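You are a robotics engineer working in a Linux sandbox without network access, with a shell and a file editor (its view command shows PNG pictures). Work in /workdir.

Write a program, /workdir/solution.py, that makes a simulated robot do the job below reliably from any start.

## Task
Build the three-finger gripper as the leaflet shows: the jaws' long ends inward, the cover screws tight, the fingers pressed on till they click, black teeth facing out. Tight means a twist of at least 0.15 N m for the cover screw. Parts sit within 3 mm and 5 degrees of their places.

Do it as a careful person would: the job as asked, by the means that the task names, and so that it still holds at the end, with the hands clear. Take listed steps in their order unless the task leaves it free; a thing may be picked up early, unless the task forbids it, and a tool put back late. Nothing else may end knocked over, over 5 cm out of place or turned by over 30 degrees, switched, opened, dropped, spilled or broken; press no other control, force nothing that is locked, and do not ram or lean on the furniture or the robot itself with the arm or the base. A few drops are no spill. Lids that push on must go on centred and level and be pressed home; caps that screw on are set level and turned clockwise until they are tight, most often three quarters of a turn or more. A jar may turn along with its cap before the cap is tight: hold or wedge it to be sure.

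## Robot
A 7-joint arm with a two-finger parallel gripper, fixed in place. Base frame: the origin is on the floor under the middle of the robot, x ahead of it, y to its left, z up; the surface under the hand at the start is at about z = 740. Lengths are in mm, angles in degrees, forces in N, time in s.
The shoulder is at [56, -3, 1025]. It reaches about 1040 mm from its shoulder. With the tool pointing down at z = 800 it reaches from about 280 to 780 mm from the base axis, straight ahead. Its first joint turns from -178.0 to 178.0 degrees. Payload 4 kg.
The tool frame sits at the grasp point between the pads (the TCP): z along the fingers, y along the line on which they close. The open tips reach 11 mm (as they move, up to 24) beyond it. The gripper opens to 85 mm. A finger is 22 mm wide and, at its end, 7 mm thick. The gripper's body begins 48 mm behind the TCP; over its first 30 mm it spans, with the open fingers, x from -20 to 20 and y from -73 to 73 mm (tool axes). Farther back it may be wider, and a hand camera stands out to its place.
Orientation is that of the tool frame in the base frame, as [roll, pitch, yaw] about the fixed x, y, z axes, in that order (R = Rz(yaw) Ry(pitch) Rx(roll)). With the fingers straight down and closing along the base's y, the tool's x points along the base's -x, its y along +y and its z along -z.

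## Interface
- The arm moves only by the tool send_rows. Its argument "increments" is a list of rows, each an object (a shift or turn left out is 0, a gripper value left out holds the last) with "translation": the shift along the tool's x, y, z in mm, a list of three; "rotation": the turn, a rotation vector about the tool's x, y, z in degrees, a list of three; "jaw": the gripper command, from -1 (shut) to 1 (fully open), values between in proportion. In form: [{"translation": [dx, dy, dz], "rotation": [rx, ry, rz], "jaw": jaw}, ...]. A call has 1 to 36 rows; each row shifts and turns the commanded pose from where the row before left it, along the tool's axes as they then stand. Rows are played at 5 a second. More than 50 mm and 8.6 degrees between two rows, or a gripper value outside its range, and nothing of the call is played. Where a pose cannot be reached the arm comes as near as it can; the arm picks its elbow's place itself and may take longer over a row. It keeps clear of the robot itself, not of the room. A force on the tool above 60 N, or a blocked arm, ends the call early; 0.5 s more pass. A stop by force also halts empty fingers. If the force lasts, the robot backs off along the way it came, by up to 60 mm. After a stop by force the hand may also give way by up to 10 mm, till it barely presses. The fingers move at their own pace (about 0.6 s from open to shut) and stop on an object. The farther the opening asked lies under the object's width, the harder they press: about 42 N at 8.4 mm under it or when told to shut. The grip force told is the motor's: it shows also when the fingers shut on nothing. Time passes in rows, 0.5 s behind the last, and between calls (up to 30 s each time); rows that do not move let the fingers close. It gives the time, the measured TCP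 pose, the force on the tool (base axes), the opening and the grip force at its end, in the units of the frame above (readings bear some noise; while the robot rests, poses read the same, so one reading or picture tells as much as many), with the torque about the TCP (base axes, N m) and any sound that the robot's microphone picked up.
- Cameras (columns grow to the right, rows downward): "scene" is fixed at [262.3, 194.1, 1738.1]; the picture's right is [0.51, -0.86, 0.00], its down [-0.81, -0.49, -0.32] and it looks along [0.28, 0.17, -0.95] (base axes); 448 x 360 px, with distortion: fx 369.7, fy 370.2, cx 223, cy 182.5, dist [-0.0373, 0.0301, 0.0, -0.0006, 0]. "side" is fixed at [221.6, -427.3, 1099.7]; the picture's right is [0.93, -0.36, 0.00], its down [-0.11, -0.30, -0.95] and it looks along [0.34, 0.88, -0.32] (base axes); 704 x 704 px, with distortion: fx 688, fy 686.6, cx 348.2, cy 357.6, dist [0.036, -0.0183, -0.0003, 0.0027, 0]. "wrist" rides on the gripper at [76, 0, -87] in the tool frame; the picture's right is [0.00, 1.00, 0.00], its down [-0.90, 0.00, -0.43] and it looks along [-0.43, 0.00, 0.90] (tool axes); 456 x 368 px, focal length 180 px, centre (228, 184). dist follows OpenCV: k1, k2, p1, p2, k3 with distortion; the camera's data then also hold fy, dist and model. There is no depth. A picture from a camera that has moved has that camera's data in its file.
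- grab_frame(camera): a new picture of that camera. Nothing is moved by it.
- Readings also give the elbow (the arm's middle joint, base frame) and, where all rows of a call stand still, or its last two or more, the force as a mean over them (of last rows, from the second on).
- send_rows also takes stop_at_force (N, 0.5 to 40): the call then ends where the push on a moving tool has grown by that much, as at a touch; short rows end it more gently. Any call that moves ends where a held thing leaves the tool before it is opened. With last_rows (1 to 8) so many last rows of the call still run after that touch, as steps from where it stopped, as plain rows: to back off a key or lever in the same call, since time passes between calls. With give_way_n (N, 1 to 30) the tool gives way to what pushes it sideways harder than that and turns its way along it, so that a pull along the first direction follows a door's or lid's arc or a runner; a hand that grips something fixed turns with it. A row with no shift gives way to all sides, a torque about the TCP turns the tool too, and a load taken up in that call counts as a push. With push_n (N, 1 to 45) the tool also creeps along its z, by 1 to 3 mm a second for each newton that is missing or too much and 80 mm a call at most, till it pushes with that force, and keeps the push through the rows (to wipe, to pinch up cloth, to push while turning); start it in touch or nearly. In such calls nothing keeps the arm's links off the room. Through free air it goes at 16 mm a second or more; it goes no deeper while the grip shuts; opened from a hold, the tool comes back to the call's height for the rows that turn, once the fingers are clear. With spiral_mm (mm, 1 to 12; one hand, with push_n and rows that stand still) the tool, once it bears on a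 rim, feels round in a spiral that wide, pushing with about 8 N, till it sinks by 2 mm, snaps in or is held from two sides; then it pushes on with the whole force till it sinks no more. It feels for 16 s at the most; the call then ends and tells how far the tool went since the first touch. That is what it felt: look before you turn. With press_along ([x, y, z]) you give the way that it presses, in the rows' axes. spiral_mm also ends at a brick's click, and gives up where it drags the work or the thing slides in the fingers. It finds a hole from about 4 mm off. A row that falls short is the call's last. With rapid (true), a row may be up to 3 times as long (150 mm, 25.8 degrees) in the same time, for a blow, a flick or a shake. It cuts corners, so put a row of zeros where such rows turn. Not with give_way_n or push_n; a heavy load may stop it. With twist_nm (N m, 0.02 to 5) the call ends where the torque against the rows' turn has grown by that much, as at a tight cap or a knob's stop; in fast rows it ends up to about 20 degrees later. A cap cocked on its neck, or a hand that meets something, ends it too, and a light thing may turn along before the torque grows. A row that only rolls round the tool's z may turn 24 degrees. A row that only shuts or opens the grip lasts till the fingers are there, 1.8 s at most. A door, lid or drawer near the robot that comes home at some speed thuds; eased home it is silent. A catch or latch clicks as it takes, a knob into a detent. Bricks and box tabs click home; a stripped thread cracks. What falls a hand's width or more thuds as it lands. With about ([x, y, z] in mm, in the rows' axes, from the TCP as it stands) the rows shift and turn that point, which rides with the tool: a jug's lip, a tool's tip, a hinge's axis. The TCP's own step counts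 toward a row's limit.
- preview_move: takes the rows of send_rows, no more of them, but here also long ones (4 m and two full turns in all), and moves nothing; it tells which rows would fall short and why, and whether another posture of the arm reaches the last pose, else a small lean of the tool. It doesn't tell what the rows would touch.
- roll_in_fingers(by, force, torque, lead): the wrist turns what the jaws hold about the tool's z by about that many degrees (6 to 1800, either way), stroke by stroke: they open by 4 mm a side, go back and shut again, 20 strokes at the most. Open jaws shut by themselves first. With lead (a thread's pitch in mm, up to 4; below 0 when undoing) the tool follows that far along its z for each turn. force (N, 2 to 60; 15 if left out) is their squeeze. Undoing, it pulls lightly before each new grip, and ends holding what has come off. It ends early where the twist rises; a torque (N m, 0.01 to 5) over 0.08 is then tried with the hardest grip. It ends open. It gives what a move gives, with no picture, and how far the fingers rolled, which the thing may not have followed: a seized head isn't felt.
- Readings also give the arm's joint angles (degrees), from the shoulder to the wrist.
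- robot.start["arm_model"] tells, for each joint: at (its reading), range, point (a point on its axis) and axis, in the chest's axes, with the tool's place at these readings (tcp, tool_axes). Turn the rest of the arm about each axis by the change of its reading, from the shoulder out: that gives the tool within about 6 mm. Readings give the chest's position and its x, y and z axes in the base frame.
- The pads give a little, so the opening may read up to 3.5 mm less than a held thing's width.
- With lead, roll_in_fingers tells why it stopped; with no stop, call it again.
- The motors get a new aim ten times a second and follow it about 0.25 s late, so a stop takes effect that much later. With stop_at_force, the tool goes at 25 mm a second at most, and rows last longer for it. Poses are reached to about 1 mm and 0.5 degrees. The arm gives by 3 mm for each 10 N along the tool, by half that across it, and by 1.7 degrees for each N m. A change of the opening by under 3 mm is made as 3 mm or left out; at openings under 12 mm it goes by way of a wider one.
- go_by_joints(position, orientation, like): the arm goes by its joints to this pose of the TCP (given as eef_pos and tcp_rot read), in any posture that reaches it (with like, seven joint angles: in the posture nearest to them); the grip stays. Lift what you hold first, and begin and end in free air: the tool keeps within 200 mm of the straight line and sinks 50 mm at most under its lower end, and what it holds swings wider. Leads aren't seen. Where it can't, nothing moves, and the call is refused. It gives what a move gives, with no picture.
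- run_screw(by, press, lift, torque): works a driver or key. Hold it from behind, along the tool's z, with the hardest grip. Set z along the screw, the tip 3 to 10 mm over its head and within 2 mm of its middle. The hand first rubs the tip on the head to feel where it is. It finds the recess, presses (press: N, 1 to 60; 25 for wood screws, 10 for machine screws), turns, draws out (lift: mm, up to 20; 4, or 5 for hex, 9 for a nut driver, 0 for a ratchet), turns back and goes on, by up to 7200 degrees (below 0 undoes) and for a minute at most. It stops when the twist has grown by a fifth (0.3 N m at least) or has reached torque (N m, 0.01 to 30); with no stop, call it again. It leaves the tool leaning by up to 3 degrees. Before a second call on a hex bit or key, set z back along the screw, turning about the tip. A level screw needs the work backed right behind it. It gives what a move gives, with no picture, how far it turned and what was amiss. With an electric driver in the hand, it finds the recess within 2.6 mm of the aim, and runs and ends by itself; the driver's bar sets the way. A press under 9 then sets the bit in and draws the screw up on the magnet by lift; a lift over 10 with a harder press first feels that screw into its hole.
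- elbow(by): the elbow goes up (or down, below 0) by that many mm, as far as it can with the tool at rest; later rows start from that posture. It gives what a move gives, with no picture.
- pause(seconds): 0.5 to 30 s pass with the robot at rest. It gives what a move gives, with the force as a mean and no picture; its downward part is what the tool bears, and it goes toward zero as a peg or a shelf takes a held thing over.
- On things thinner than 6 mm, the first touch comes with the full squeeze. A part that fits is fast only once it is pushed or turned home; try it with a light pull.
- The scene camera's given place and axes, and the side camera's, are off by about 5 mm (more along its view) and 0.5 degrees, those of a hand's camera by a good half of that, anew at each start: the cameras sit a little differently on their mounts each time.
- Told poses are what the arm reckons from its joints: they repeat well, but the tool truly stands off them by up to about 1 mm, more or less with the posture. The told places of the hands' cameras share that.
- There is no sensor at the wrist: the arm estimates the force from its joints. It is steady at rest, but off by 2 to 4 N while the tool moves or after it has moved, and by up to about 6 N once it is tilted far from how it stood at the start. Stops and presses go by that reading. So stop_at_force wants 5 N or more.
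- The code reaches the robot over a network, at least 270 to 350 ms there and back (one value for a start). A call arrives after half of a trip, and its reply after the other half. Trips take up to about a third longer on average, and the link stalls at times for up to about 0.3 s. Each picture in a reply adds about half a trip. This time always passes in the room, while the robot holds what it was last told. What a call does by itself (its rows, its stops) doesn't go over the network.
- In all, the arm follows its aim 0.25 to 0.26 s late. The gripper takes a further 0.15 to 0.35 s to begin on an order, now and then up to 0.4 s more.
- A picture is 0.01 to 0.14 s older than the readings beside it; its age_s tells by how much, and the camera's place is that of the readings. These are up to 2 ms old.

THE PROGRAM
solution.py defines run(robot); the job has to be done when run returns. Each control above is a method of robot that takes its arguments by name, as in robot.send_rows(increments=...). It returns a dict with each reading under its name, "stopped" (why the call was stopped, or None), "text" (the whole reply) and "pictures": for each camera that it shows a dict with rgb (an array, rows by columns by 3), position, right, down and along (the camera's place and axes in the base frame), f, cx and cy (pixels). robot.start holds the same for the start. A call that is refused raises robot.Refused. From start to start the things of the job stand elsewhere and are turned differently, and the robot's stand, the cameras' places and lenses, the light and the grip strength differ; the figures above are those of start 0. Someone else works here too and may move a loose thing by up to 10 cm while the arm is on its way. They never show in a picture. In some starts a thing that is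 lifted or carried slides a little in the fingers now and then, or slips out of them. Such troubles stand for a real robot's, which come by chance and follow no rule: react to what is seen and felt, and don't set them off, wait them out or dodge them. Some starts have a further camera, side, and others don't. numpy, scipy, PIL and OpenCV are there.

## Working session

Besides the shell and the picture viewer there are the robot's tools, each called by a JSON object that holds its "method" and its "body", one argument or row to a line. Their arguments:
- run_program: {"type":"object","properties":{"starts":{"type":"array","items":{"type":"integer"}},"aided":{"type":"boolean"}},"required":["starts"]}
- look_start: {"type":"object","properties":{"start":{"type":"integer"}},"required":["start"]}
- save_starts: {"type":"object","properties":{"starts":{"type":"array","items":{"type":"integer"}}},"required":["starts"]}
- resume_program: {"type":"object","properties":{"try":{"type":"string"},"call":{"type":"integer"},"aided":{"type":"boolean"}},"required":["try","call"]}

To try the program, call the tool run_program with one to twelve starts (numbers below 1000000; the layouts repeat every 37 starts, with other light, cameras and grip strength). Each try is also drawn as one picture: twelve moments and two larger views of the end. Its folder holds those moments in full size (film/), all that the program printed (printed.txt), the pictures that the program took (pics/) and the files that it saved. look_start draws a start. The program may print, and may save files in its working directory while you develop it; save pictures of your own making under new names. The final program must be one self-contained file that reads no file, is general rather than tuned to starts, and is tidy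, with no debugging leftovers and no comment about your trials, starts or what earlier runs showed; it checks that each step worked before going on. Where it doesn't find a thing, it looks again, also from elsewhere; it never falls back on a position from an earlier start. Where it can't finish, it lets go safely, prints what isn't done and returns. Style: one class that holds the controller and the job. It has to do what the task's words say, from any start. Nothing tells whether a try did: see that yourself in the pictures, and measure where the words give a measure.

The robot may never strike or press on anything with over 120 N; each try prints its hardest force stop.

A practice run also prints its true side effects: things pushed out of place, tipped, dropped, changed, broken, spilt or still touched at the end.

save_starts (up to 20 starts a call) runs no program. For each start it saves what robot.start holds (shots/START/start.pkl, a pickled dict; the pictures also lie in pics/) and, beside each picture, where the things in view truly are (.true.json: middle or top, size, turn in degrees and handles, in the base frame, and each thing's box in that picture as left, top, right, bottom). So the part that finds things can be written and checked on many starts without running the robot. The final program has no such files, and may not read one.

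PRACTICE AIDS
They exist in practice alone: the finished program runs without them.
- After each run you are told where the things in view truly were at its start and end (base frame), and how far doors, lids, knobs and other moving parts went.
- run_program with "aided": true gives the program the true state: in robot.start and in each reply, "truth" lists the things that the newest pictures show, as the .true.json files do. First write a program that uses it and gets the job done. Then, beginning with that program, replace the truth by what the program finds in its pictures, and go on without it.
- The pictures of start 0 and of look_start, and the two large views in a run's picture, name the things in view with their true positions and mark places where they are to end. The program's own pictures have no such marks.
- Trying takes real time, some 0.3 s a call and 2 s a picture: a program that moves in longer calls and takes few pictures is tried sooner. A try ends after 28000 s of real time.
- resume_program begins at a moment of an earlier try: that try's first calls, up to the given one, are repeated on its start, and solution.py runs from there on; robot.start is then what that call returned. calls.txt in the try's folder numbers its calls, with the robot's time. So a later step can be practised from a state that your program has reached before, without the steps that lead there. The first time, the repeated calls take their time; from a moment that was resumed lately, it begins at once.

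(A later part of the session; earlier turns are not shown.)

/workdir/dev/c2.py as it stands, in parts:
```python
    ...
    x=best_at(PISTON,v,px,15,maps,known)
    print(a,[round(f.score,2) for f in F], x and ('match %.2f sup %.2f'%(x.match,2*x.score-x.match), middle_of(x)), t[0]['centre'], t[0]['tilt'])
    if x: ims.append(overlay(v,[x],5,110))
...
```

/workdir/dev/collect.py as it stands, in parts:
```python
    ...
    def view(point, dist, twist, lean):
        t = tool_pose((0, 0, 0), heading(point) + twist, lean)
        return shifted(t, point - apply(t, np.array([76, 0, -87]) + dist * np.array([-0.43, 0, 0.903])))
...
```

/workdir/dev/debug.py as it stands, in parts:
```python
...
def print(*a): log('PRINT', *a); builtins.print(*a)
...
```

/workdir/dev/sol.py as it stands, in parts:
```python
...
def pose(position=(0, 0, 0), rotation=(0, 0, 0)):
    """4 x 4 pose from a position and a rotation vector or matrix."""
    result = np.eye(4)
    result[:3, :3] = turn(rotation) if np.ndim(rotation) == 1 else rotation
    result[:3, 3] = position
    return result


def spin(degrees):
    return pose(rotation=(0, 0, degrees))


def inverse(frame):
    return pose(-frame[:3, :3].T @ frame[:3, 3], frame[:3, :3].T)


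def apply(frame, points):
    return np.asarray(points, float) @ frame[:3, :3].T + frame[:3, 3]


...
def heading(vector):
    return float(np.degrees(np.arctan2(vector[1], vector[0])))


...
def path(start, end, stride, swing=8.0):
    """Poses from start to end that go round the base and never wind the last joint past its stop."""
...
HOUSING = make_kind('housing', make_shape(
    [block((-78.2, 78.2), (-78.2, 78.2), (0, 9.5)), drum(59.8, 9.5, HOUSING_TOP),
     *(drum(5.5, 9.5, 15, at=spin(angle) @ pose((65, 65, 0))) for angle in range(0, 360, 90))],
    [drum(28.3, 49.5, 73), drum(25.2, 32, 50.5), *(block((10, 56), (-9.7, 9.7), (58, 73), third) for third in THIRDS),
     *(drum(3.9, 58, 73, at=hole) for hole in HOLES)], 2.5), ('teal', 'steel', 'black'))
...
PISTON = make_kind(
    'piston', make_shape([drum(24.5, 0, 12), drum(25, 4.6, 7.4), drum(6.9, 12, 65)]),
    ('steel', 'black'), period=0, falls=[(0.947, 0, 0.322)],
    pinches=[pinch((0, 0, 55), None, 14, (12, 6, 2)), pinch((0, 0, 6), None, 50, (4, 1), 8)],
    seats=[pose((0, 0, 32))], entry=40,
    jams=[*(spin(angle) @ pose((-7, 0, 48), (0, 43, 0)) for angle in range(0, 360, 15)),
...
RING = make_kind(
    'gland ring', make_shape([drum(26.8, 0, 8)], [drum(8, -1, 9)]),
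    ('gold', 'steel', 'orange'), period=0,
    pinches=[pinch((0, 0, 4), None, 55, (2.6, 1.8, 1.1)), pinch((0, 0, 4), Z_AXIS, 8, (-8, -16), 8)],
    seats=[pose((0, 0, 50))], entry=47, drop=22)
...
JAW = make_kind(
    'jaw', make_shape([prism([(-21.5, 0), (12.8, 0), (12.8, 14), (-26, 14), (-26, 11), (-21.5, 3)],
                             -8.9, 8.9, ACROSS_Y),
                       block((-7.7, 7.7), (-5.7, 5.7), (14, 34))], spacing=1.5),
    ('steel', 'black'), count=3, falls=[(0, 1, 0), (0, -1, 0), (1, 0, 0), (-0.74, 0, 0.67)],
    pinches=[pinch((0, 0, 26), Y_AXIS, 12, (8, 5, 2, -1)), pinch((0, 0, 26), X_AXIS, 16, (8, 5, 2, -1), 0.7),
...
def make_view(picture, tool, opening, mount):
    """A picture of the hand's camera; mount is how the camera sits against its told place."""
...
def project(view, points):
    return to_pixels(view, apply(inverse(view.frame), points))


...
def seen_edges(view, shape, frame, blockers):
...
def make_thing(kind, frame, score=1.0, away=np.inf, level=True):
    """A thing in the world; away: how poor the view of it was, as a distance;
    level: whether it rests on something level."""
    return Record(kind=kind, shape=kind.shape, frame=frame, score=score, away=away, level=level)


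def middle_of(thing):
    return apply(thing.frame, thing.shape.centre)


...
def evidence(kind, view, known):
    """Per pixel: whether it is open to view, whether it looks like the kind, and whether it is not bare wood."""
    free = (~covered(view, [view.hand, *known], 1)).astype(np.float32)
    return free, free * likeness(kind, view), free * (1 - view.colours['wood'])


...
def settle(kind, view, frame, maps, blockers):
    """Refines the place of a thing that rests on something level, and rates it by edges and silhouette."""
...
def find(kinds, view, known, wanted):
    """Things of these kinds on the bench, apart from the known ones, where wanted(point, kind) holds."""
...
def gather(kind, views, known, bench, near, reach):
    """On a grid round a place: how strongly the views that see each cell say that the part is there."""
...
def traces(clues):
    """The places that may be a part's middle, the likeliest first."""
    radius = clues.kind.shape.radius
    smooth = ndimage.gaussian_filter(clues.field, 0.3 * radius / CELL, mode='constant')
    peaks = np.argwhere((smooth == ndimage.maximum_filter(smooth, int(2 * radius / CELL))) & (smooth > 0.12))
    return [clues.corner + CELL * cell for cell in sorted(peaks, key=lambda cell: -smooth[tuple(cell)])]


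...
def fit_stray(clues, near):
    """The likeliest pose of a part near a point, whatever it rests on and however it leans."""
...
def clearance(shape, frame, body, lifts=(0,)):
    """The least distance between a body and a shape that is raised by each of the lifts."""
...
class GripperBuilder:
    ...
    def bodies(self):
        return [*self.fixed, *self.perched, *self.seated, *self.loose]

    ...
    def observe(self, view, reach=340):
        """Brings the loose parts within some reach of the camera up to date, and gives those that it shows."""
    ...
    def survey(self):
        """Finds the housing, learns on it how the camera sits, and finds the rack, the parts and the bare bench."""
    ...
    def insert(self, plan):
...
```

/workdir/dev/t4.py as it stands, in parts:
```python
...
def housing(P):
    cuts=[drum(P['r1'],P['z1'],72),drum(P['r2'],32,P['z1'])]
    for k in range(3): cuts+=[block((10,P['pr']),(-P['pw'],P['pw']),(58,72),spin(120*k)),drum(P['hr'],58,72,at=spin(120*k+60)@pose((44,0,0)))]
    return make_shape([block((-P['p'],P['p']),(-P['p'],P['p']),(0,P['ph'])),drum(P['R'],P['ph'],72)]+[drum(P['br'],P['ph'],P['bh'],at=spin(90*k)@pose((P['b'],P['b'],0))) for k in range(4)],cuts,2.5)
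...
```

View /workdir/view/a120.png

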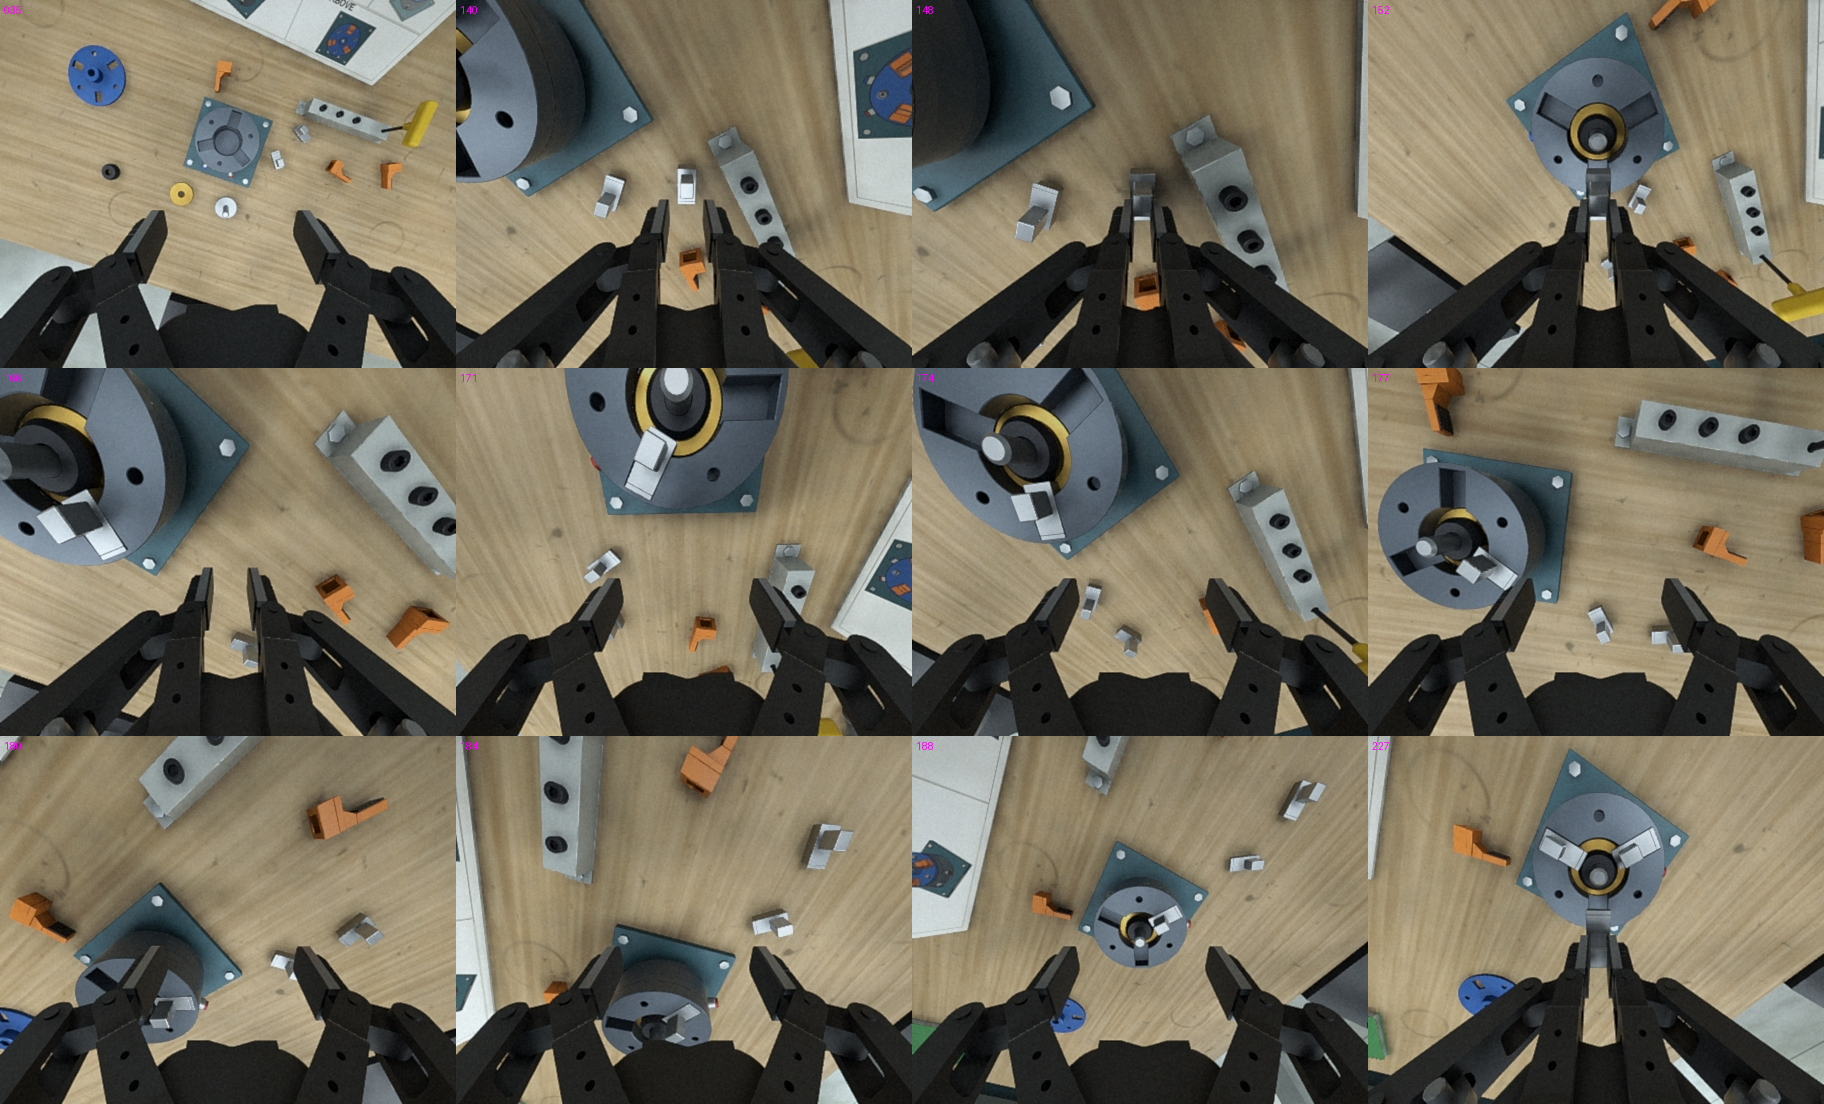

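```bash
cd /workdir; cat > dev/off.py <<'E'
"""offline views of a plain run"""
import json,glob,numpy as np,cv2
from sol import *
CAM=None
def load(run,start):
    d=f'/workdir/runs/{run:03d}_start{start}'
    F=sorted(glob.glob(d+'/pics/*_wrist.json'),key=lambda f:int(f.split('/')[-1].split('_')[0]))
    P=[]
    for f in F:
        j=json.load(open(f)); j['rgb']=cv2.imread(f[:-4]+'png')[...,::-1]; j['n']=int(f.split('/')[-1].split('_')[0]); P.append(j)
    return P
def told(j): return pose(j['position'],Rotation.from_matrix(np.array([j['right'],j['down'],j['along']]).T).as_matrix())
CAM=pose((76,0,-87),Rotation.from_matrix(np.array([[0,1,0],[-0.902,0,-0.4317],[-0.4317,0,0.902]]).T).as_matrix())
class Off(GripperBuilder):
    def __init__(s,P):
        s.P=P; s.i=0; s.fixed=[];s.loose=[];s.perched=[];s.seated=[];s.unsettled=[];s.held=None;s.mount=np.eye(4);s.opening=85;s.camera=CAM;s.bench=None; s.lost=None
    def v(s,n,opening=85):
        j=next(p for p in s.P if p['n']==n); s.tool=told(j)@inverse(CAM); s.opening=opening
        return make_view(j,s.tool,opening,s.mount)
    def look(s):
        s.i+=1; return s.v(s.P[s.i]['n'])
    def look_from(s,tool): return s.look()
    def viewpoint(s,*a): return None
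    def set_opening(s,w): pass
    def find_housing(s):
        while True:
            found=find([HOUSING],s.look(),[],lambda p,_:np.hypot(*p[:2])<900)
            if found and found[0].score>0.58: return found[0]
def brief(x): return f'{x.kind.name} {np.round(middle_of(x),1)} yaw {heading(x.frame[:3,0]):.0f} tilt {np.degrees(np.arccos(np.clip(x.frame[2,2],-1,1))):.0f} score {x.score:.2f}'
def draw(view,things,blockers=(),scale=2):
    im=cv2.resize(np.clip(view.image,0,255).astype(np.uint8),None,fx=scale,fy=scale,interpolation=cv2.INTER_CUBIC)
    for x,c in things:
        p,_=seen_edges(view,x.shape,x.frame,blockers)
        for q in project(view,apply(x.frame,p)): cv2.circle(im,tuple(np.round((q+0.5)*scale-0.5).astype(int)),1,c,-1)
    return im
E
python3 - <<'E'
import sys; sys.path.insert(0,'/workdir/dev')
from off import *
P=load(42,113)
L=[l.split() for l in open('/workdir/runs/042_start113/calls.txt')]
g=[(int(l[0]),float(l[1])) for l in L if l[3]=='grab_frame']
print(len(P),len(g))
for (c,t),j in list(zip(g,P[1:]))[:75]: print(c,t,j['n'],np.round(j['position']),np.round(j['along'],2))
E
```

```text
747 746
4 11.2 5 [ 533.  222. 1156.] [-0.13 -0.05 -0.99]
7 18.1 9 [579.  20. 970.] [-0.    0.43 -0.9 ]
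10 23.5 13 [ 580.  102. 1030.] [-0.01 -0.   -1.  ]
13 29.2 17 [655. 178. 950.] [-0.41 -0.41 -0.81]
17 34.9 22 [591. 134. 992.] [-0.06 -0.17 -0.98]
20 44.7 26 [ 442. -370. 1158.] [-0.1   0.08 -0.99]
23 49.6 30 [ 557. -149. 1157.] [-0.13  0.04 -0.99]
26 54.6 33 [ 568.  100. 1156.] [-0.13 -0.02 -0.99]
29 59.5 37 [ 473.  331. 1155.] [-0.11 -0.08 -0.99]
33 65.6 42 [ 289.  499. 1156.] [-0.07 -0.11 -0.99]
37 91.0 47 [533. 607. 940.] [-0.3  -0.3  -0.91]
44 102.2 56 [533. 606. 893.] [-0.31 -0.3  -0.9 ]
47 109.8 60 [650. 120. 980.] [-0.42 -0.11 -0.9 ]
58 134.2 74 [654. 507. 904.] [-0.19 -0.2  -0.96]
65 145.6 82 [656. 507. 863.] [-0.19 -0.19 -0.96]
68 152.3 86 [636. 117. 975.] [-0.26 -0.07 -0.96]
75 164.1 94 [ 612.   -9. 1014.] [-0.14  0.4  -0.9 ]
78 169.0 97 [ 669.   32. 1014.] [-0.35  0.25 -0.9 ]
81 175.6 101 [ 641.  196. 1014.] [-0.25 -0.35 -0.9 ]
85 182.7 105 [ 573.  215. 1014.] [ 0.01 -0.43 -0.9 ]
88 189.5 109 [ 584.  176. 1011.] [ 0.   -0.43 -0.9 ]
91 193.4 112 [ 634.  160. 1010.] [-0.26 -0.35 -0.9 ]
94 198.2 115 [ 585.   91. 1020.] [-0.01 -0.   -1.  ]
97 202.9 119 [ 653.   40. 1011.] [-0.35  0.25 -0.9 ]
101 208.2 123 [ 609.    8. 1010.] [-0.13  0.41 -0.9 ]
105 227.1 128 [ 368. -443. 1156.] [-0.08  0.11 -0.99]
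108 232.6 131 [ 499. -288. 1155.] [-0.12  0.06 -0.99]
111 238.5 135 [ 568. -102. 1156.] [-0.13  0.03 -0.99]
114 244.9 138 [ 568.   99. 1156.] [-0.13 -0.02 -0.99]
117 251.2 142 [ 500.  287. 1156.] [-0.11 -0.06 -0.99]
120 257.3 145 [ 372.  440. 1156.] [-0.09 -0.1  -0.99]
124 263.8 150 [ 198.  541. 1156.] [-0.05 -0.12 -0.99]
128 275.7 154 [ 704. -208. 1015.] [-0.01  0.43 -0.9 ]
131 281.5 158 [ 737. -144. 1032.] [-0.14  0.19 -0.97]
134 288.2 161 [ 749.  -56. 1032.] [-0.18 -0.14 -0.97]
137 293.2 164 [ 731.   17. 1015.] [-0.12 -0.41 -0.91]
140 302.0 168 [ 575.  186. 1000.] [-0.   -0.43 -0.9 ]
143 305.9 171 [ 624.  170. 1001.] [-0.25 -0.35 -0.9 ]
146 310.7 174 [ 575.  100. 1010.] [-0.01  0.   -1.  ]
149 315.4 177 [ 644.   51. 1001.] [-0.35  0.25 -0.9 ]
152 319.4 181 [ 602.   18. 1000.] [-0.14  0.41 -0.9 ]
156 333.2 185 [ 612.  -10. 1013.] [-0.14  0.41 -0.9 ]
159 338.4 189 [ 670.   33. 1013.] [-0.36  0.25 -0.9 ]
162 345.0 192 [ 640.  195. 1014.] [-0.24 -0.35 -0.9 ]
165 350.4 195 [ 572.  216. 1014.] [ 0.01 -0.43 -0.9 ]
168 357.7 199 [ 584.  176. 1010.] [-0.   -0.43 -0.9 ]
171 361.7 202 [ 634.  160. 1010.] [-0.26 -0.35 -0.9 ]
174 366.4 205 [ 586.   91. 1020.] [-0.01 -0.   -1.  ]
177 371.2 208 [ 653.   40. 1010.] [-0.35  0.25 -0.9 ]
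181 376.6 213 [ 610.    9. 1011.] [-0.13  0.41 -0.9 ]
184 395.3 216 [ 370. -443. 1155.] [-0.09  0.11 -0.99]
187 401.0 220 [ 500. -290. 1156.] [-0.12  0.06 -0.99]
190 407.1 223 [ 567. -102. 1156.] [-0.13  0.02 -0.99]
193 413.6 226 [ 568.   99. 1157.] [-0.12 -0.02 -0.99]
196 420.3 230 [ 500.  287. 1156.] [-0.12 -0.07 -0.99]
199 426.6 233 [ 371.  440. 1156.] [-0.08 -0.1  -0.99]
203 434.0 237 [ 198.  541. 1155.] [-0.05 -0.12 -0.99]
208 447.5 243 [ 700. -211. 1015.] [-0.01  0.43 -0.9 ]
211 453.6 246 [ 737. -144. 1033.] [-0.14  0.19 -0.97]
214 460.2 249 [ 749.  -57. 1032.] [-0.19 -0.14 -0.97]
217 465.0 252 [ 732.   17. 1014.] [-0.12 -0.41 -0.9 ]
220 474.2 256 [ 575.  186. 1000.] [ 0.   -0.43 -0.9 ]
223 478.2 259 [ 624.  170. 1001.] [-0.24 -0.35 -0.9 ]
226 482.9 262 [ 576.  101. 1009.] [-0.01 -0.   -1.  ]
229 487.7 265 [ 644.   50. 1001.] [-0.35  0.25 -0.9 ]
232 491.6 268 [ 602.   19. 1001.] [-0.14  0.41 -0.9 ]
236 511.1 273 [563. -38. 899.] [ 0.09  0.93 -0.35]
239 519.4 276 [ 600.   44. 1046.] [-0.11  0.21 -0.97]
250 547.7 288 [ 577.  175. 1013.] [-0.01 -0.43 -0.9 ]
253 551.7 291 [ 627.  158. 1013.] [-0.25 -0.35 -0.9 ]
256 556.4 294 [ 578.   89. 1022.] [-0.01  0.   -1.  ]
259 561.2 297 [ 646.   39. 1014.] [-0.35  0.25 -0.9 ]
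262 565.1 301 [ 602.    8. 1012.] [-0.13  0.41 -0.9 ]
274 615.7 314 [575. 185. 992.] [ 0.   -0.43 -0.9 ]
277 619.7 317 [625. 170. 992.] [-0.25 -0.35 -0.9 ]
```

```bash
cd /workdir; python3 - <<'E'
from PIL import Image, ImageDraw
ids=['074','082','086','094','109','112','115','119','123','273','276','288','291','294','297','301']
W=Image.new('RGB',(4*456,4*368))
for i,n in enumerate(ids):
    im=Image.open(f'runs/042_start113/pics/{n}_wrist.png').convert('RGB')
    if i>=4 and n!='273': im=im.crop((114,92,342,276)).resize((456,368),Image.BICUBIC)
    ImageDraw.Draw(im).text((4,4),n,fill=(255,0,255)); W.paste(im,((i%4)*456,(i//4)*368))
W.save('view/a113.png')
E
sed -n 66,76p runs/042_start113/calls.txt; sed -n 232,275p runs/042_start113/calls.txt | tr '\n' ';'; cat src/60_planning.py
```

```text
66 151.0 s send_rows
67 152.0 s send_rows
68 152.3 s grab_frame
69 154.3 s send_rows
70 155.7 s send_rows
71 157.2 s send_rows
72 158.8 s send_rows
73 162.8 s send_rows
74 163.8 s send_rows
75 164.1 s grab_frame
76 167.7 s send_rows
232 491.6 s grab_frame;233 508.2 s send_rows;234 509.9 s send_rows;235 510.9 s send_rows;236 511.1 s grab_frame;237 518.1 s send_rows;238 519.1 s send_rows;239 519.4 s grab_frame;240 526.6 s send_rows;241 528.9 s send_rows;242 530.5 s send_rows;243 532.1 s send_rows;244 533.9 s send_rows;245 535.7 s send_rows;246 537.5 s send_rows;247 539.1 s send_rows;248 546.4 s send_rows;249 547.4 s send_rows;250 547.7 s grab_frame;251 550.4 s send_rows;252 551.4 s send_rows;253 551.7 s grab_frame;254 555.1 s send_rows;255 556.1 s send_rows;256 556.4 s grab_frame;257 559.9 s send_rows;258 560.9 s send_rows;259 561.2 s grab_frame;260 563.9 s send_rows;261 564.9 s send_rows;262 565.1 s grab_frame;263 596.0 s send_rows;264 600.0 s send_rows;265 601.6 s send_rows;266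 603.1 s send_rows;267 604.8 s send_rows;268 606.0 s send_rows;269 608.0 s send_rows;270 609.4 s send_rows;271 611.4 s send_rows;272 614.5 s send_rows;273 615.5 s send_rows;274 615.7 s grab_frame;275 618.4 s send_rows;# ---------------------------------------------------------------- planning

AMPLE = 5.0


def nearest(shape, points):
    """The least distance of points from a shape, as far as it is under the ample clearance."""
    near = points[((points > shape.low - AMPLE) & (points < shape.high + AMPLE)).all(-1)]
    return min(AMPLE, distance(shape, near).min()) if len(near) else AMPLE


def clearance(shape, frame, body, lifts=(0,)):
    """The least distance between a body and a shape that is raised by each of the lifts."""
    middle = apply(inverse(frame), middle_of(body))
    if np.linalg.norm(middle - np.clip(middle, shape.low, shape.high)) > body.shape.radius + max(lifts) + AMPLE:
        return AMPLE
    up = np.multiply.outer(lifts, Z_AXIS)[:, None]
    return min(nearest(body.shape, apply(inverse(body.frame), apply(frame, shape.points) + up)),
               nearest(shape, apply(inverse(frame), apply(body.frame, body.shape.points) - up)))


def room(tool, width, opening, bodies, bench, lifts):
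    """The hand's least clearance with its fingers open, but their tips as long as at a width."""
    least = AMPLE
    longer = tool @ pose((0, 0, tip_length(width) - tip_length(opening)))
    for shape, frame in ((fingers_shape(opening, opening), longer), (WRIST, tool)):
        points = apply(raised(frame, min(lifts)), np.vstack([shape.corners, shape.points[::3]]))
        over_clutter = (points[:, 2] - clutter_height(bench, points)).min() / CLUTTER_SLOPE
        least = min(least, points[:, 2].min() - TABLE, over_clutter)
        for body in bodies:
            least = min(least, clearance(shape, frame, body, lifts)) if least > 0 else least
    return least


def best_opening(tool, width, bodies, bench):
    """The opening that leaves the most room on the way down to a pose, and a price for the lack of room."""
    best = (np.inf, None)
    for gap in (6, 4, 2.5):
        opening = round(width + 2 * gap)
        if best[0] > (max(0, AMPLE - gap) / 2) ** 2 and room(tool, width, opening, bodies, bench, (0,)) > 0.8:
            least = room(tool, width, opening, bodies, bench, (2, 15, 35, 60))
            price = ((AMPLE - least) / 2) ** 2 if least > 0.5 else np.inf
            best = min(best, (price, opening), key=lambda option: option[0])
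    return best


def look_alikes(kind, frame):
    """The poses in which a part looks as it does in this one."""
    return [frame @ spin(angle) for angle in range(0, 360, kind.period or 15)]


def hand_axes(kind, hold):
    """The tool's axes in a part's frame, for all the sides from which a pinch can be made."""
    all_round = [apply(spin(angle), Y_AXIS) for angle in range(0, kind.period or 1, 15)]
    for closing in (all_round if hold.axis is None else [hold.axis, -hold.axis]):
        for angle in range(0, 360, 10):
            approach = turn(closing * angle) @ (X_AXIS if closing[2] else Z_AXIS)
            yield np.array([np.cross(closing, approach), closing, approach]).T


def postures(goals, hand, easy_lean, present=None):
    """Those poses of a part at which the arm can hold it with this hand, priced and sorted."""
    options = []
    for price, frame in goals:
        tool = frame @ hand
        lean = np.degrees(np.arccos(np.clip(-tool[2, 2], -1, 1)))
        roll = np.degrees(np.arcsin(min(abs(tool[2, 1]), 1)))
        if roll < 1.3 * easy_lean and lean < 2.25 * easy_lean:
            price += max(strain(tool), strain(raised(tool, 80)))
            price += (lean / easy_lean) ** 2 + min((roll / 8.6) ** 2, roll / 5)
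            if present is not None:
                price += np.linalg.norm((polar(tool) - polar(present)) / (60, 500, np.inf, 200, 100, np.inf))
            options.append((price, frame))
    return sorted((option for option in options if option[0] < 16), key=lambda option: option[0])


def pad_contact(shape, hand, width):
    """The smaller of the two areas in which the pads meet a part; none if the hand meets it elsewhere."""
    part = Record(shape=shape, frame=np.eye(4))
    if clearance(fingers_shape(width + 2, width + 2), hand, part) < 0.3:
        return 0
    grid = np.stack(np.meshgrid(np.arange(-10, 11.0), (1 - width / 2, width / 2 - 1),
                                tip_length(width) - np.arange(0.5, 30)), -1)
    return (distance(shape, apply(hand, grid)) < 0).sum((1, 2)).min()


def best_end(options, hand, hold, shape, bodies, bench, limit):
    """The cheapest of some postures once the room for the hand is reckoned in."""
    best = Record(price=limit, frame=None)
    for price, frame in options:
        if price >= best.price:
            break
        extra, opening = best_opening(frame @ hand, hold.width, [*bodies, Record(shape=shape, frame=frame)], bench)
        if price + extra < best.price:
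            best = Record(price=price + extra, frame=frame, opening=opening)
    return best


def plan_move(thing, goals, easy_lean, bodies, bench, present):
    """The cheapest way to take a thing and put it at one of the priced goals, or None."""
    kind, ways, best = thing.kind, [], None
    for hold in kind.pinches:
        for axes in hand_axes(kind, hold):
            pivot = pose(hold.point, axes)
            middle = pivot @ pose((0, 0, -tip_length(hold.width)))
            rolls = (0,) if hold.axis is None else (0, 9, -9)
            starts = [(0.3 * abs(roll), frame @ pivot @ pose(rotation=(roll, 0, 0)) @ inverse(pivot))
                      for frame in look_alikes(kind, thing.frame) for roll in rolls]
            picks = postures(starts, middle, 32, present)
            places = picks and postures(goals, middle, easy_lean)
            for rank, depth in enumerate(hold.depths if places else ()):
                for slide in (0, 4, -4, 8, -8):
                    ways.append((hold.cost + 0.2 * rank + 0.1 * abs(slide) + picks[0][0] + places[0][0],
                                 hold, middle @ pose((slide, 0, depth)), picks, places))
    for bound, hold, hand, picks, places in sorted(ways, key=lambda way: way[0]):
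        spare = (best.price if best else 32) - bound
        if spare < 0.3:
            break
        area = pad_contact(kind.shape, hand, hold.width)
        spare -= 25 / area if area > 15 else np.inf
        pick = best_end(picks, hand, hold, kind.shape, bodies, bench, picks[0][0] + spare)
        if pick.frame is not None:
            spare -= pick.price - picks[0][0]
            place = best_end(places, hand, hold, kind.shape, bodies, bench, places[0][0] + spare)
            if place.frame is not None:
                price = bound + 25 / area + pick.price - picks[0][0] + place.price - places[0][0]
                best = Record(price=price, thing=thing, hold=hold, grip=inverse(hand), pick=pick.frame @ hand,
                              opening=pick.opening, goal=place.frame, release=place.opening)
    return best


def present_rests(thing, tilt=180):
    """The poses in which a thing now lies, at the origin; righted until it leans by this tilt at most."""
    down = -thing.frame[2, :3]
    angle = min(tilt, np.degrees(np.arccos(np.clip(-down[2], -1, 1))))
    rest = rest_pose(thing.shape, turn(unit(np.cross(UPRIGHT, down + 1e-6 * X_AXIS)) * angle) @ UPRIGHT)
    return [rest] if thing.kind.period or angle < 1 else [rest, rest @ spin(180)]


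def tipping_angle(thing):
    """How far a thing may lean, the way it does now, and still fall back onto its base."""
    shape, side = thing.shape, unit(1e-6 * X_AXIS[:2] - thing.frame[2, :2])
    base = shape.corners[shape.corners[:, 2] < 0.1] - shape.mass
    return np.degrees(np.arctan2((base[:, :2] @ side).max(), shape.mass[2]))


def standing_goals(thing, spot):
    """Poses at a spot, or a little over it, from which a thing comes to stand upright."""
    ways = ((0, 0, 0), (10, 0, 2), (22, 0, 5), (35, 0, 6), (48, 0, 6.5), (66, 0, 7))
    return [(price, raised(pose(spot), height) @ spin(angle) @ rest)
            for tilt, height, price in ways if tilt < tipping_angle(thing) - 4.5
            for rest in present_rests(thing, tilt) for angle in range(0, 360, 15)]


def lying_goals(thing, spot):
    """Poses at a spot across the arm's reach, where the hand can lean: on its side, or else as it lies now."""
    return [(price + abs(angle - 90) / 10,
             pose(spot) @ spin(heading(spot) + side * angle - heading(rest[:3, 2])) @ rest)
            for tilt, price in ((120, 0), (180, 9)) for rest in present_rests(thing, tilt)
            for side in (1, -1) for angle in (75, 90, 105)]


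def stood_up(kind, frame):
    """The pose on the bench of a part that is let go in this one and falls onto its base."""
    foot = frame @ inverse(rest_pose(kind.shape, -frame[2, :3]))
    return raised(foot, TABLE - foot[2, 3]) @ kind.rests[0]


def upright_over(thing, opening, depth, spot=(0, 0), twists=range(-90, 91, 30)):
    """The easiest upright pose with the finger tips this far under a spot on an upright thing's top."""
    tips = apply(thing.frame, (*spot, thing.shape.high[2] - depth + tip_length(opening)))
    return min((tool_pose(tips, heading(tips) + twist) for twist in twists), key=strain)


def plan_drag(thing, bodies, bench):
    """A pose with the shut finger tips on top of a part, and the way to draw it into the open."""
    def space(way):
        points = middle_of(thing) + np.outer((5, 12, 25), way)
        return np.min([distance(body.shape, apply(inverse(body.frame), points)) for body in bodies], 0).sum()

    corners = apply(thing.frame, thing.shape.corners)
    top = corners[corners[:, 2] > corners[:, 2].max() - 0.5].mean(0) + tip_length(0) * Z_AXIS
    for way in sorted((apply(spin(angle), X_AXIS) for angle in range(0, 360, 30)), key=space, reverse=True)[:5]:
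        for back in (7, 0, -6, -11):
            tools = [tool_pose(top - back * way, heading(way) + side) for side in range(0, 360, 90)]
            for tool in sorted(tools, key=strain):
                if strain(tool) < 10 and all(room(shifted(tool, step * way), 0, 0, bodies, bench, (-1, 15, 40)) > 0.3
                                             for step in (0, 15, 30)):
                    return tool, 30 * way
    raise RuntimeError(f'there is no way to take the {thing.kind.name}')


def free_spot(near, bodies, bench):
    """A bare place on the bench within easy reach."""
    spots = np.array([apply(spin(azimuth), (radius, 0, TABLE))
                      for azimuth in range(-180, 180, 3) for radius in range(450, 651, 25)])
    space = on_map(bench, bench.border, spots) + 20
    for body in bodies:
        points = apply(body.frame, body.shape.points[::10])
        gaps = np.linalg.norm(spots[:, None, :2] - points[:, :2], axis=2) - 0.6 * (points[:, 2] - TABLE)
        space = np.minimum(space, gaps.min(1))
    merit = np.minimum(space, 110) - 0.06 * np.linalg.norm(spots - near, axis=1)
    return spots[(merit - 0.12 * np.abs(np.hypot(*spots[:, :2].T) - 560)).argmax()]


def clear_heights(tools, points, bodies, bench):
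    """For each pose, the least height of the tool at which these points of it pass over everything."""
    pieces = [apply(body.frame, piece.corners) for body in bodies for piece in body.shape.solids]
    middles = np.array([(corners.min(0) + corners.max(0))[:2] / 2 for corners in pieces]).reshape(-1, 2)
    radii = np.array([np.linalg.norm(corners[:, :2] - middle, axis=1).max()
                      for corners, middle in zip(pieces, middles)])
    tops = np.array([corners[:, 2].max() for corners in pieces])
    heights = []
    for tool in tools:
        placed = apply(tool, points)
        over = np.linalg.norm(placed[:, None, :2] - middles, axis=2) < radii + 20
        floor = np.where(over, tops + 15, 0).max(1, initial=TABLE + 42)
        if bench:
            floor = np.maximum(floor, clutter_height(bench, placed))
        heights.append(tool[2, 3] + (floor - placed[:, 2]).max())
    return np.array(heights)


def route(start, end):
    """Poses from start to end, by way of an easy one where the straight way strains the arm."""
    middle = (polar(start) + polar(end)) / 2
    easy = from_polar(middle[0], np.clip(middle[1], 480, 620), *middle[2:4])
    routes = [path(start, end, 25), path(start, easy, 25) + path(easy, end, 25)]
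    return min(routes, key=lambda poses: max(strain(raised(step, 40)) for step in poses) + len(poses) / 10
               + 5 * any(map(wrist_straight, poses)))
```

View /workdir/view/a113.png

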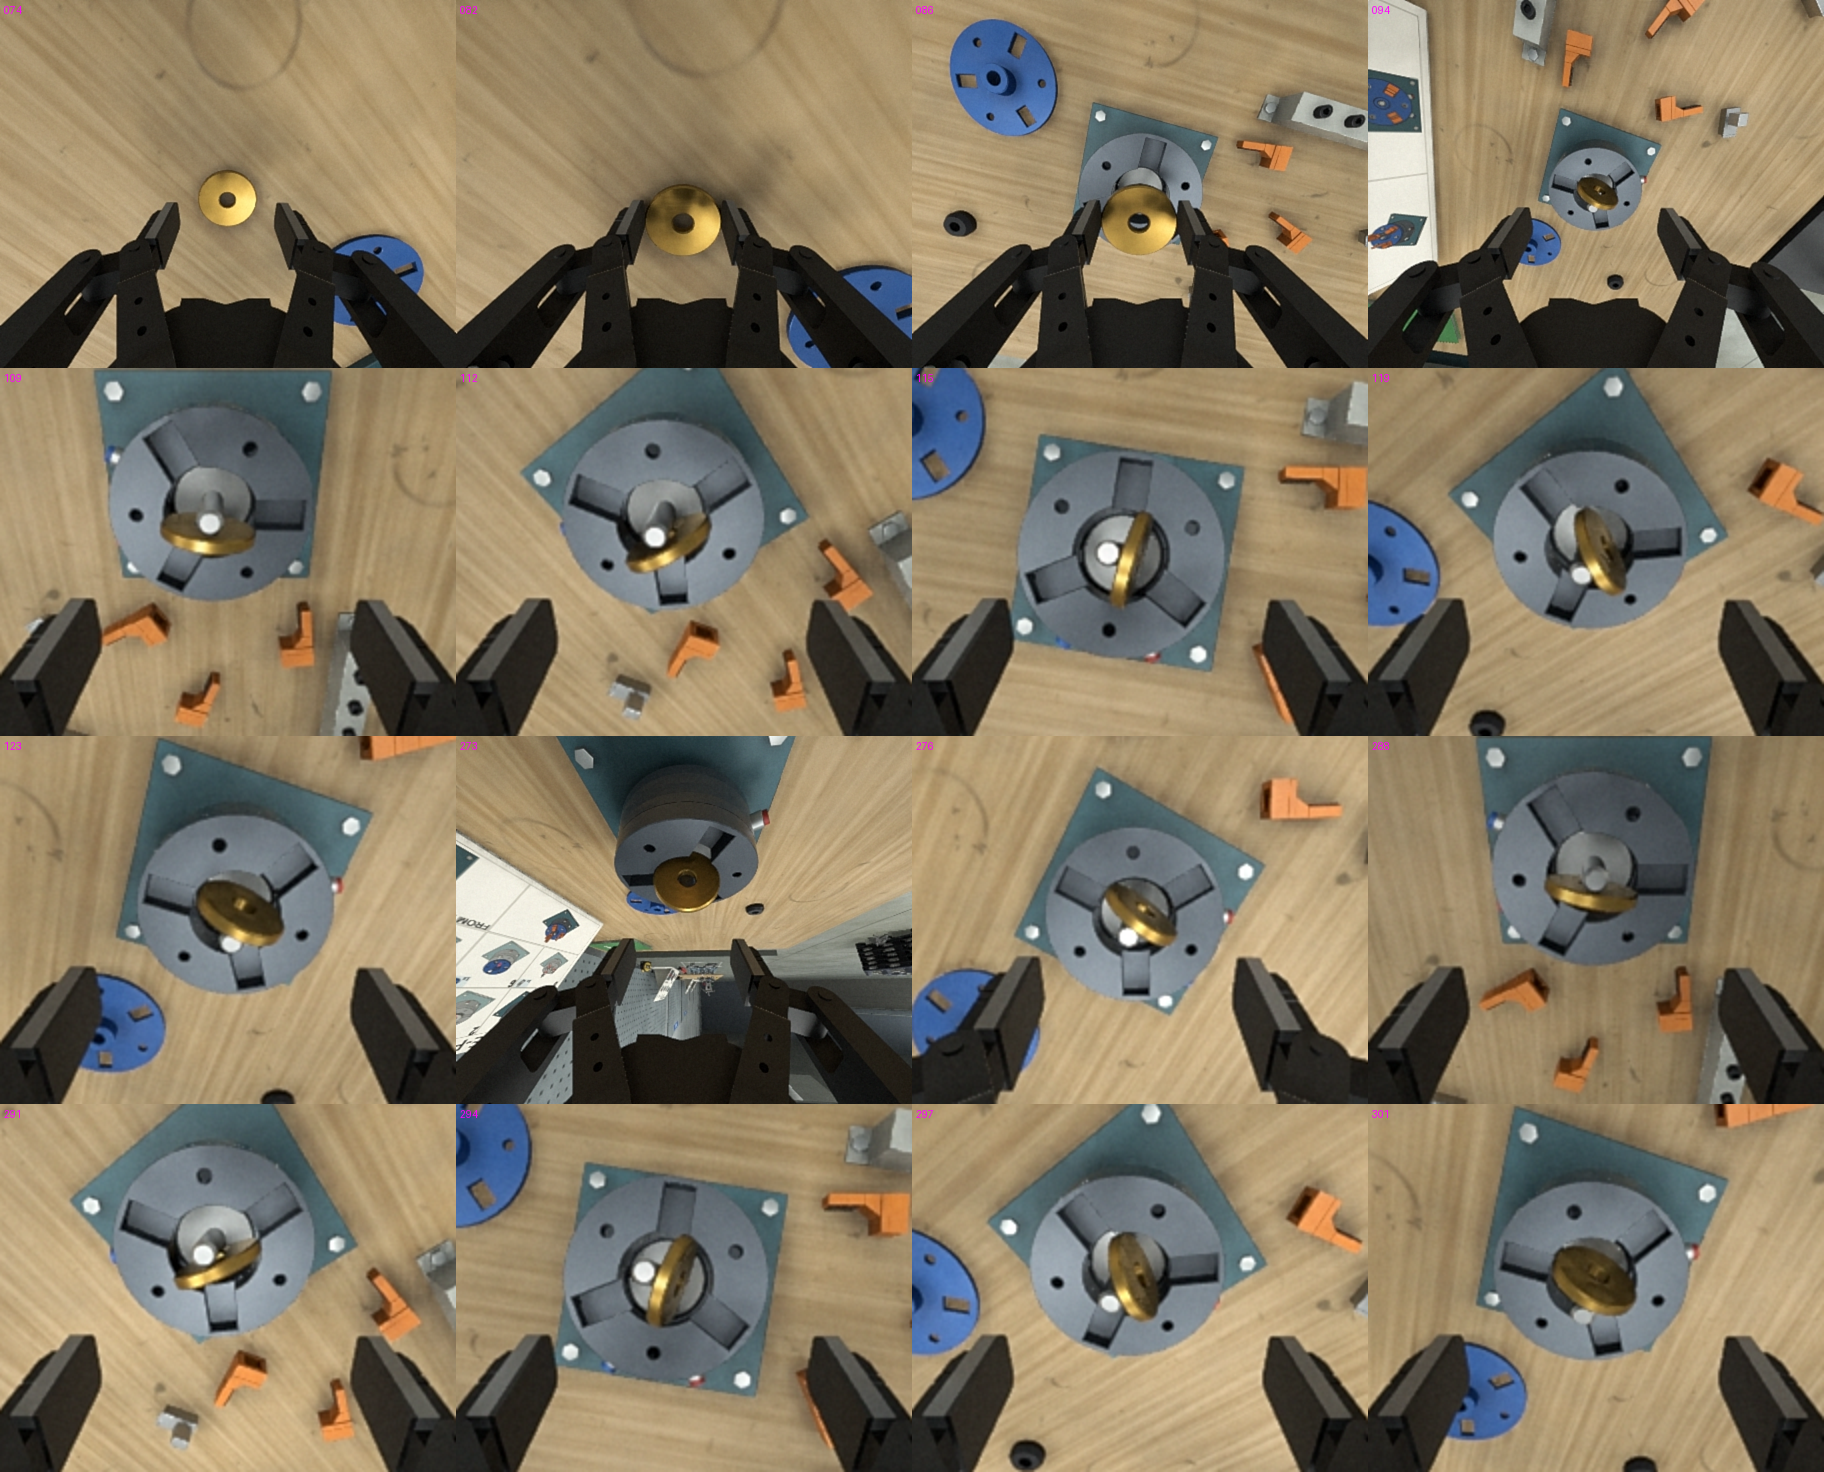

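```bash
cd /workdir/dev; export OMP_NUM_THREADS=1; cat > o1.py <<'E'
from off import *
import time,pickle,sol
P=load(42,113); g=Off(P); g.survey()
print([brief(x) for x in g.loose]); print(brief(g.housing))
g.loose=[x for x in g.loose if x.kind not in (PISTON,RING)]
g.seated=[make_thing(PISTON,g.housing.frame@PISTON.seats[0])]
ims=[]
for ids in ([109,112,115,119,123],[168,171,174,177,181],[256,259,262,265,268],[288,291,294,297,301],[314,317,320,323,327]):
    N=[p['n'] for p in P]; k=N.index(ids[0]); ids=N[k:k+5]
    views=[g.v(n) for n in ids]; point=apply(g.housing.frame,(0,0,80))
    clues=gather(RING,views,g.bodies(),g.bench,point,45+RING.shape.radius)
    tr=traces(clues); print(ids,np.round(tr))
    for near in tr[:2]:
        x=fit_stray(clues,near); print('  ',brief(x),'sup %.2f'%x.support,'gaps',[round(clearance(x.shape,x.frame,b),1) for b in (g.housing,g.seated[0])])
        if near is tr[0]: ims.append(np.hstack([draw(v,[(x,(255,0,255))],g.bodies(),3)[92*3+60:276*3-100,114*3+130:342*3-130] for v in views]))
cv2.imwrite('/workdir/view/o1.png',np.vstack(ims[:4])[...,::-1])
E
cat > o2.py <<'E'
from off import *
import time,pickle,sol
P=load(42,120); g=Off(P); g.survey()
print([brief(x) for x in g.loose if x.kind is JAW]); print(brief(g.housing))
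for n,o in ((48,26),(75,67),(108,50),(140,24)):
    v=g.v(n,o); sh=g.observe(v); print(n,[brief(x)+' m %.2f away %.0f'%(x.match,x.away) for x in g.loose if x.kind is JAW])
true=pose((648,54,740))@spin(60)@JAW.rests[0]
for n,o in ((9,85),(13,85),(17,85),(22,85),(31,85),(35,85),(140,24)):
    v=g.v(n,o); known=g.fixed+g.perched
    print(n,[brief(x)+' m %.2f'%x.match for x in (settle(JAW,v,pose((648,54,740))@spin(a)@JAW.rests[0],evidence(JAW,v,known),known) for a in (60,240))])
E
(python3 o1.py > /tmp/o1.txt 2>&1 &); python3 o2.py; sleep 45; cat /tmp/o1.txt
```

```text
['jaw [473.3 -22.2 757. ] yaw -76 tilt 0 score 0.85', 'jaw [577.3  84.  757. ] yaw -144 tilt 0 score 0.85', 'jaw [647.7  53.7 757. ] yaw 61 tilt 0 score 0.80']
housing [575.1 200.  776. ] yaw 0 tilt 0 score 0.84
48 ['jaw [647.7  53.7 757. ] yaw 61 tilt 0 score 0.80 m 0.86 away 484', 'jaw [474.4 -22.9 757. ] yaw -77 tilt 0 score 0.79 m 0.79 away 419', 'jaw [578.5  83.9 757. ] yaw -140 tilt 0 score 0.69 m 0.75 away 269']
75 ['jaw [647.7  53.7 757. ] yaw 61 tilt 0 score 0.80 m 0.86 away 484', 'jaw [474.4 -22.9 757. ] yaw -77 tilt 0 score 0.79 m 0.79 away 419', 'jaw [578.5  83.9 757. ] yaw -140 tilt 0 score 0.69 m 0.75 away 269']
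108 ['jaw [647.7  53.7 757. ] yaw 61 tilt 0 score 0.80 m 0.86 away 484', 'jaw [474.4 -22.9 757. ] yaw -77 tilt 0 score 0.79 m 0.79 away 419', 'jaw [578.5  83.9 757. ] yaw -140 tilt 0 score 0.69 m 0.75 away 269']
140 ['jaw [474.4 -22.9 757. ] yaw -77 tilt 0 score 0.79 m 0.79 away 419', 'jaw [578.2  84.1 757. ] yaw -142 tilt 0 score 0.88 m 0.91 away 260', 'jaw [648.7  53.6 757. ] yaw -120 tilt 0 score 0.73 m 0.85 away 218']
9 ['jaw [648.1  53.  757. ] yaw 60 tilt 0 score 0.66 m 0.75', 'jaw [648.3  53.4 757. ] yaw -119 tilt 0 score 0.61 m 0.69']
13 ['jaw [648.2  53.7 757. ] yaw 60 tilt 0 score 0.82 m 0.83', 'jaw [647.9  53.8 757. ] yaw -120 tilt 0 score 0.57 m 0.73']
17 ['jaw [648.6  53.7 757. ] yaw 60 tilt 0 score 0.73 m 0.70', 'jaw [648.6  53.7 757. ] yaw -120 tilt 0 score 0.54 m 0.65']
22 ['jaw [648.5  53.4 757. ] yaw 61 tilt 0 score 0.75 m 0.78', 'jaw [647.4  52.  757. ] yaw -119 tilt 0 score 0.58 m 0.67']
31 ['jaw [647.5  53.5 757. ] yaw 61 tilt 0 score 0.86 m 0.97', 'jaw [647.3  53.1 757. ] yaw -119 tilt 0 score 0.70 m 0.88']
35 ['jaw [647.7  53.8 757. ] yaw 61 tilt 0 score 0.80 m 0.86', 'jaw [647.1  52.9 757. ] yaw -119 tilt 0 score 0.64 m 0.77']
140 ['jaw [648.6  53.5 757. ] yaw 60 tilt 0 score 0.85 m 0.89', 'jaw [648.7  53.6 757. ] yaw -120 tilt 0 score 0.73 m 0.85']
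```

```bash
sleep 30; cat /tmp/o1.txt
```

```text
['jaw [ 579.5 -243.5  757. ] yaw -63 tilt 0 score 0.91', 'jaw [ 410.3 -182.   757. ] yaw -20 tilt 0 score 0.85', 'jaw [421.1 -37.5 757. ] yaw -62 tilt 0 score 0.87', 'finger [ 554.1 -112.   750.5] yaw 161 tilt 93 score 0.85', 'finger [644.3 -34.7 750.5] yaw -174 tilt 93 score 0.85', 'finger [500.6 -33.4 750.5] yaw -60 tilt 93 score 0.84', 'cover [646.7 281.5 750. ] yaw 103 tilt 0 score 0.85', 'cone [447.1 330.7 747. ] yaw 0 tilt 0 score 0.69', 'gland ring [608.  460.1 744. ] yaw -0 tilt 0 score 0.83', 'piston [477.6 551.2 772.5] yaw 0 tilt 0 score 0.82']
housing [574.7 100.2 776. ] yaw -0 tilt 0 score 0.82
[109, 112, 115, 119, 123] [[578.  94. 842.]]
   gland ring [576.1  89.7 831.5] yaw -100 tilt 65 score 0.37 sup 0.30 gaps [np.float64(-0.2), np.float64(-2.1)]
[168, 171, 174, 177, 181] [[578.  94. 842.]]
   gland ring [574.8  89.8 832.7] yaw -101 tilt 62 score 0.35 sup 0.27 gaps [np.float64(0.6), np.float64(-1.0)]
[256, 259, 262, 265, 268] [[578.  94. 842.]]
   gland ring [574.3  90.2 832.5] yaw -97 tilt 63 score 0.36 sup 0.28 gaps [np.float64(0.6), np.float64(-1.0)]
[288, 291, 294, 297, 301] [[578.  97. 842.]]
   gland ring [576.2  94.2 828.1] yaw -94 tilt 72 score 0.36 sup 0.33 gaps [np.float64(0.6), np.float64(-3.7)]
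[314, 317, 320, 324, 328] [[578.  97. 842.]]
   gland ring [574.3  96.4 834.6] yaw -108 tilt 62 score 0.35 sup 0.31 gaps [np.float64(0.7), np.float64(-2.9)]
```

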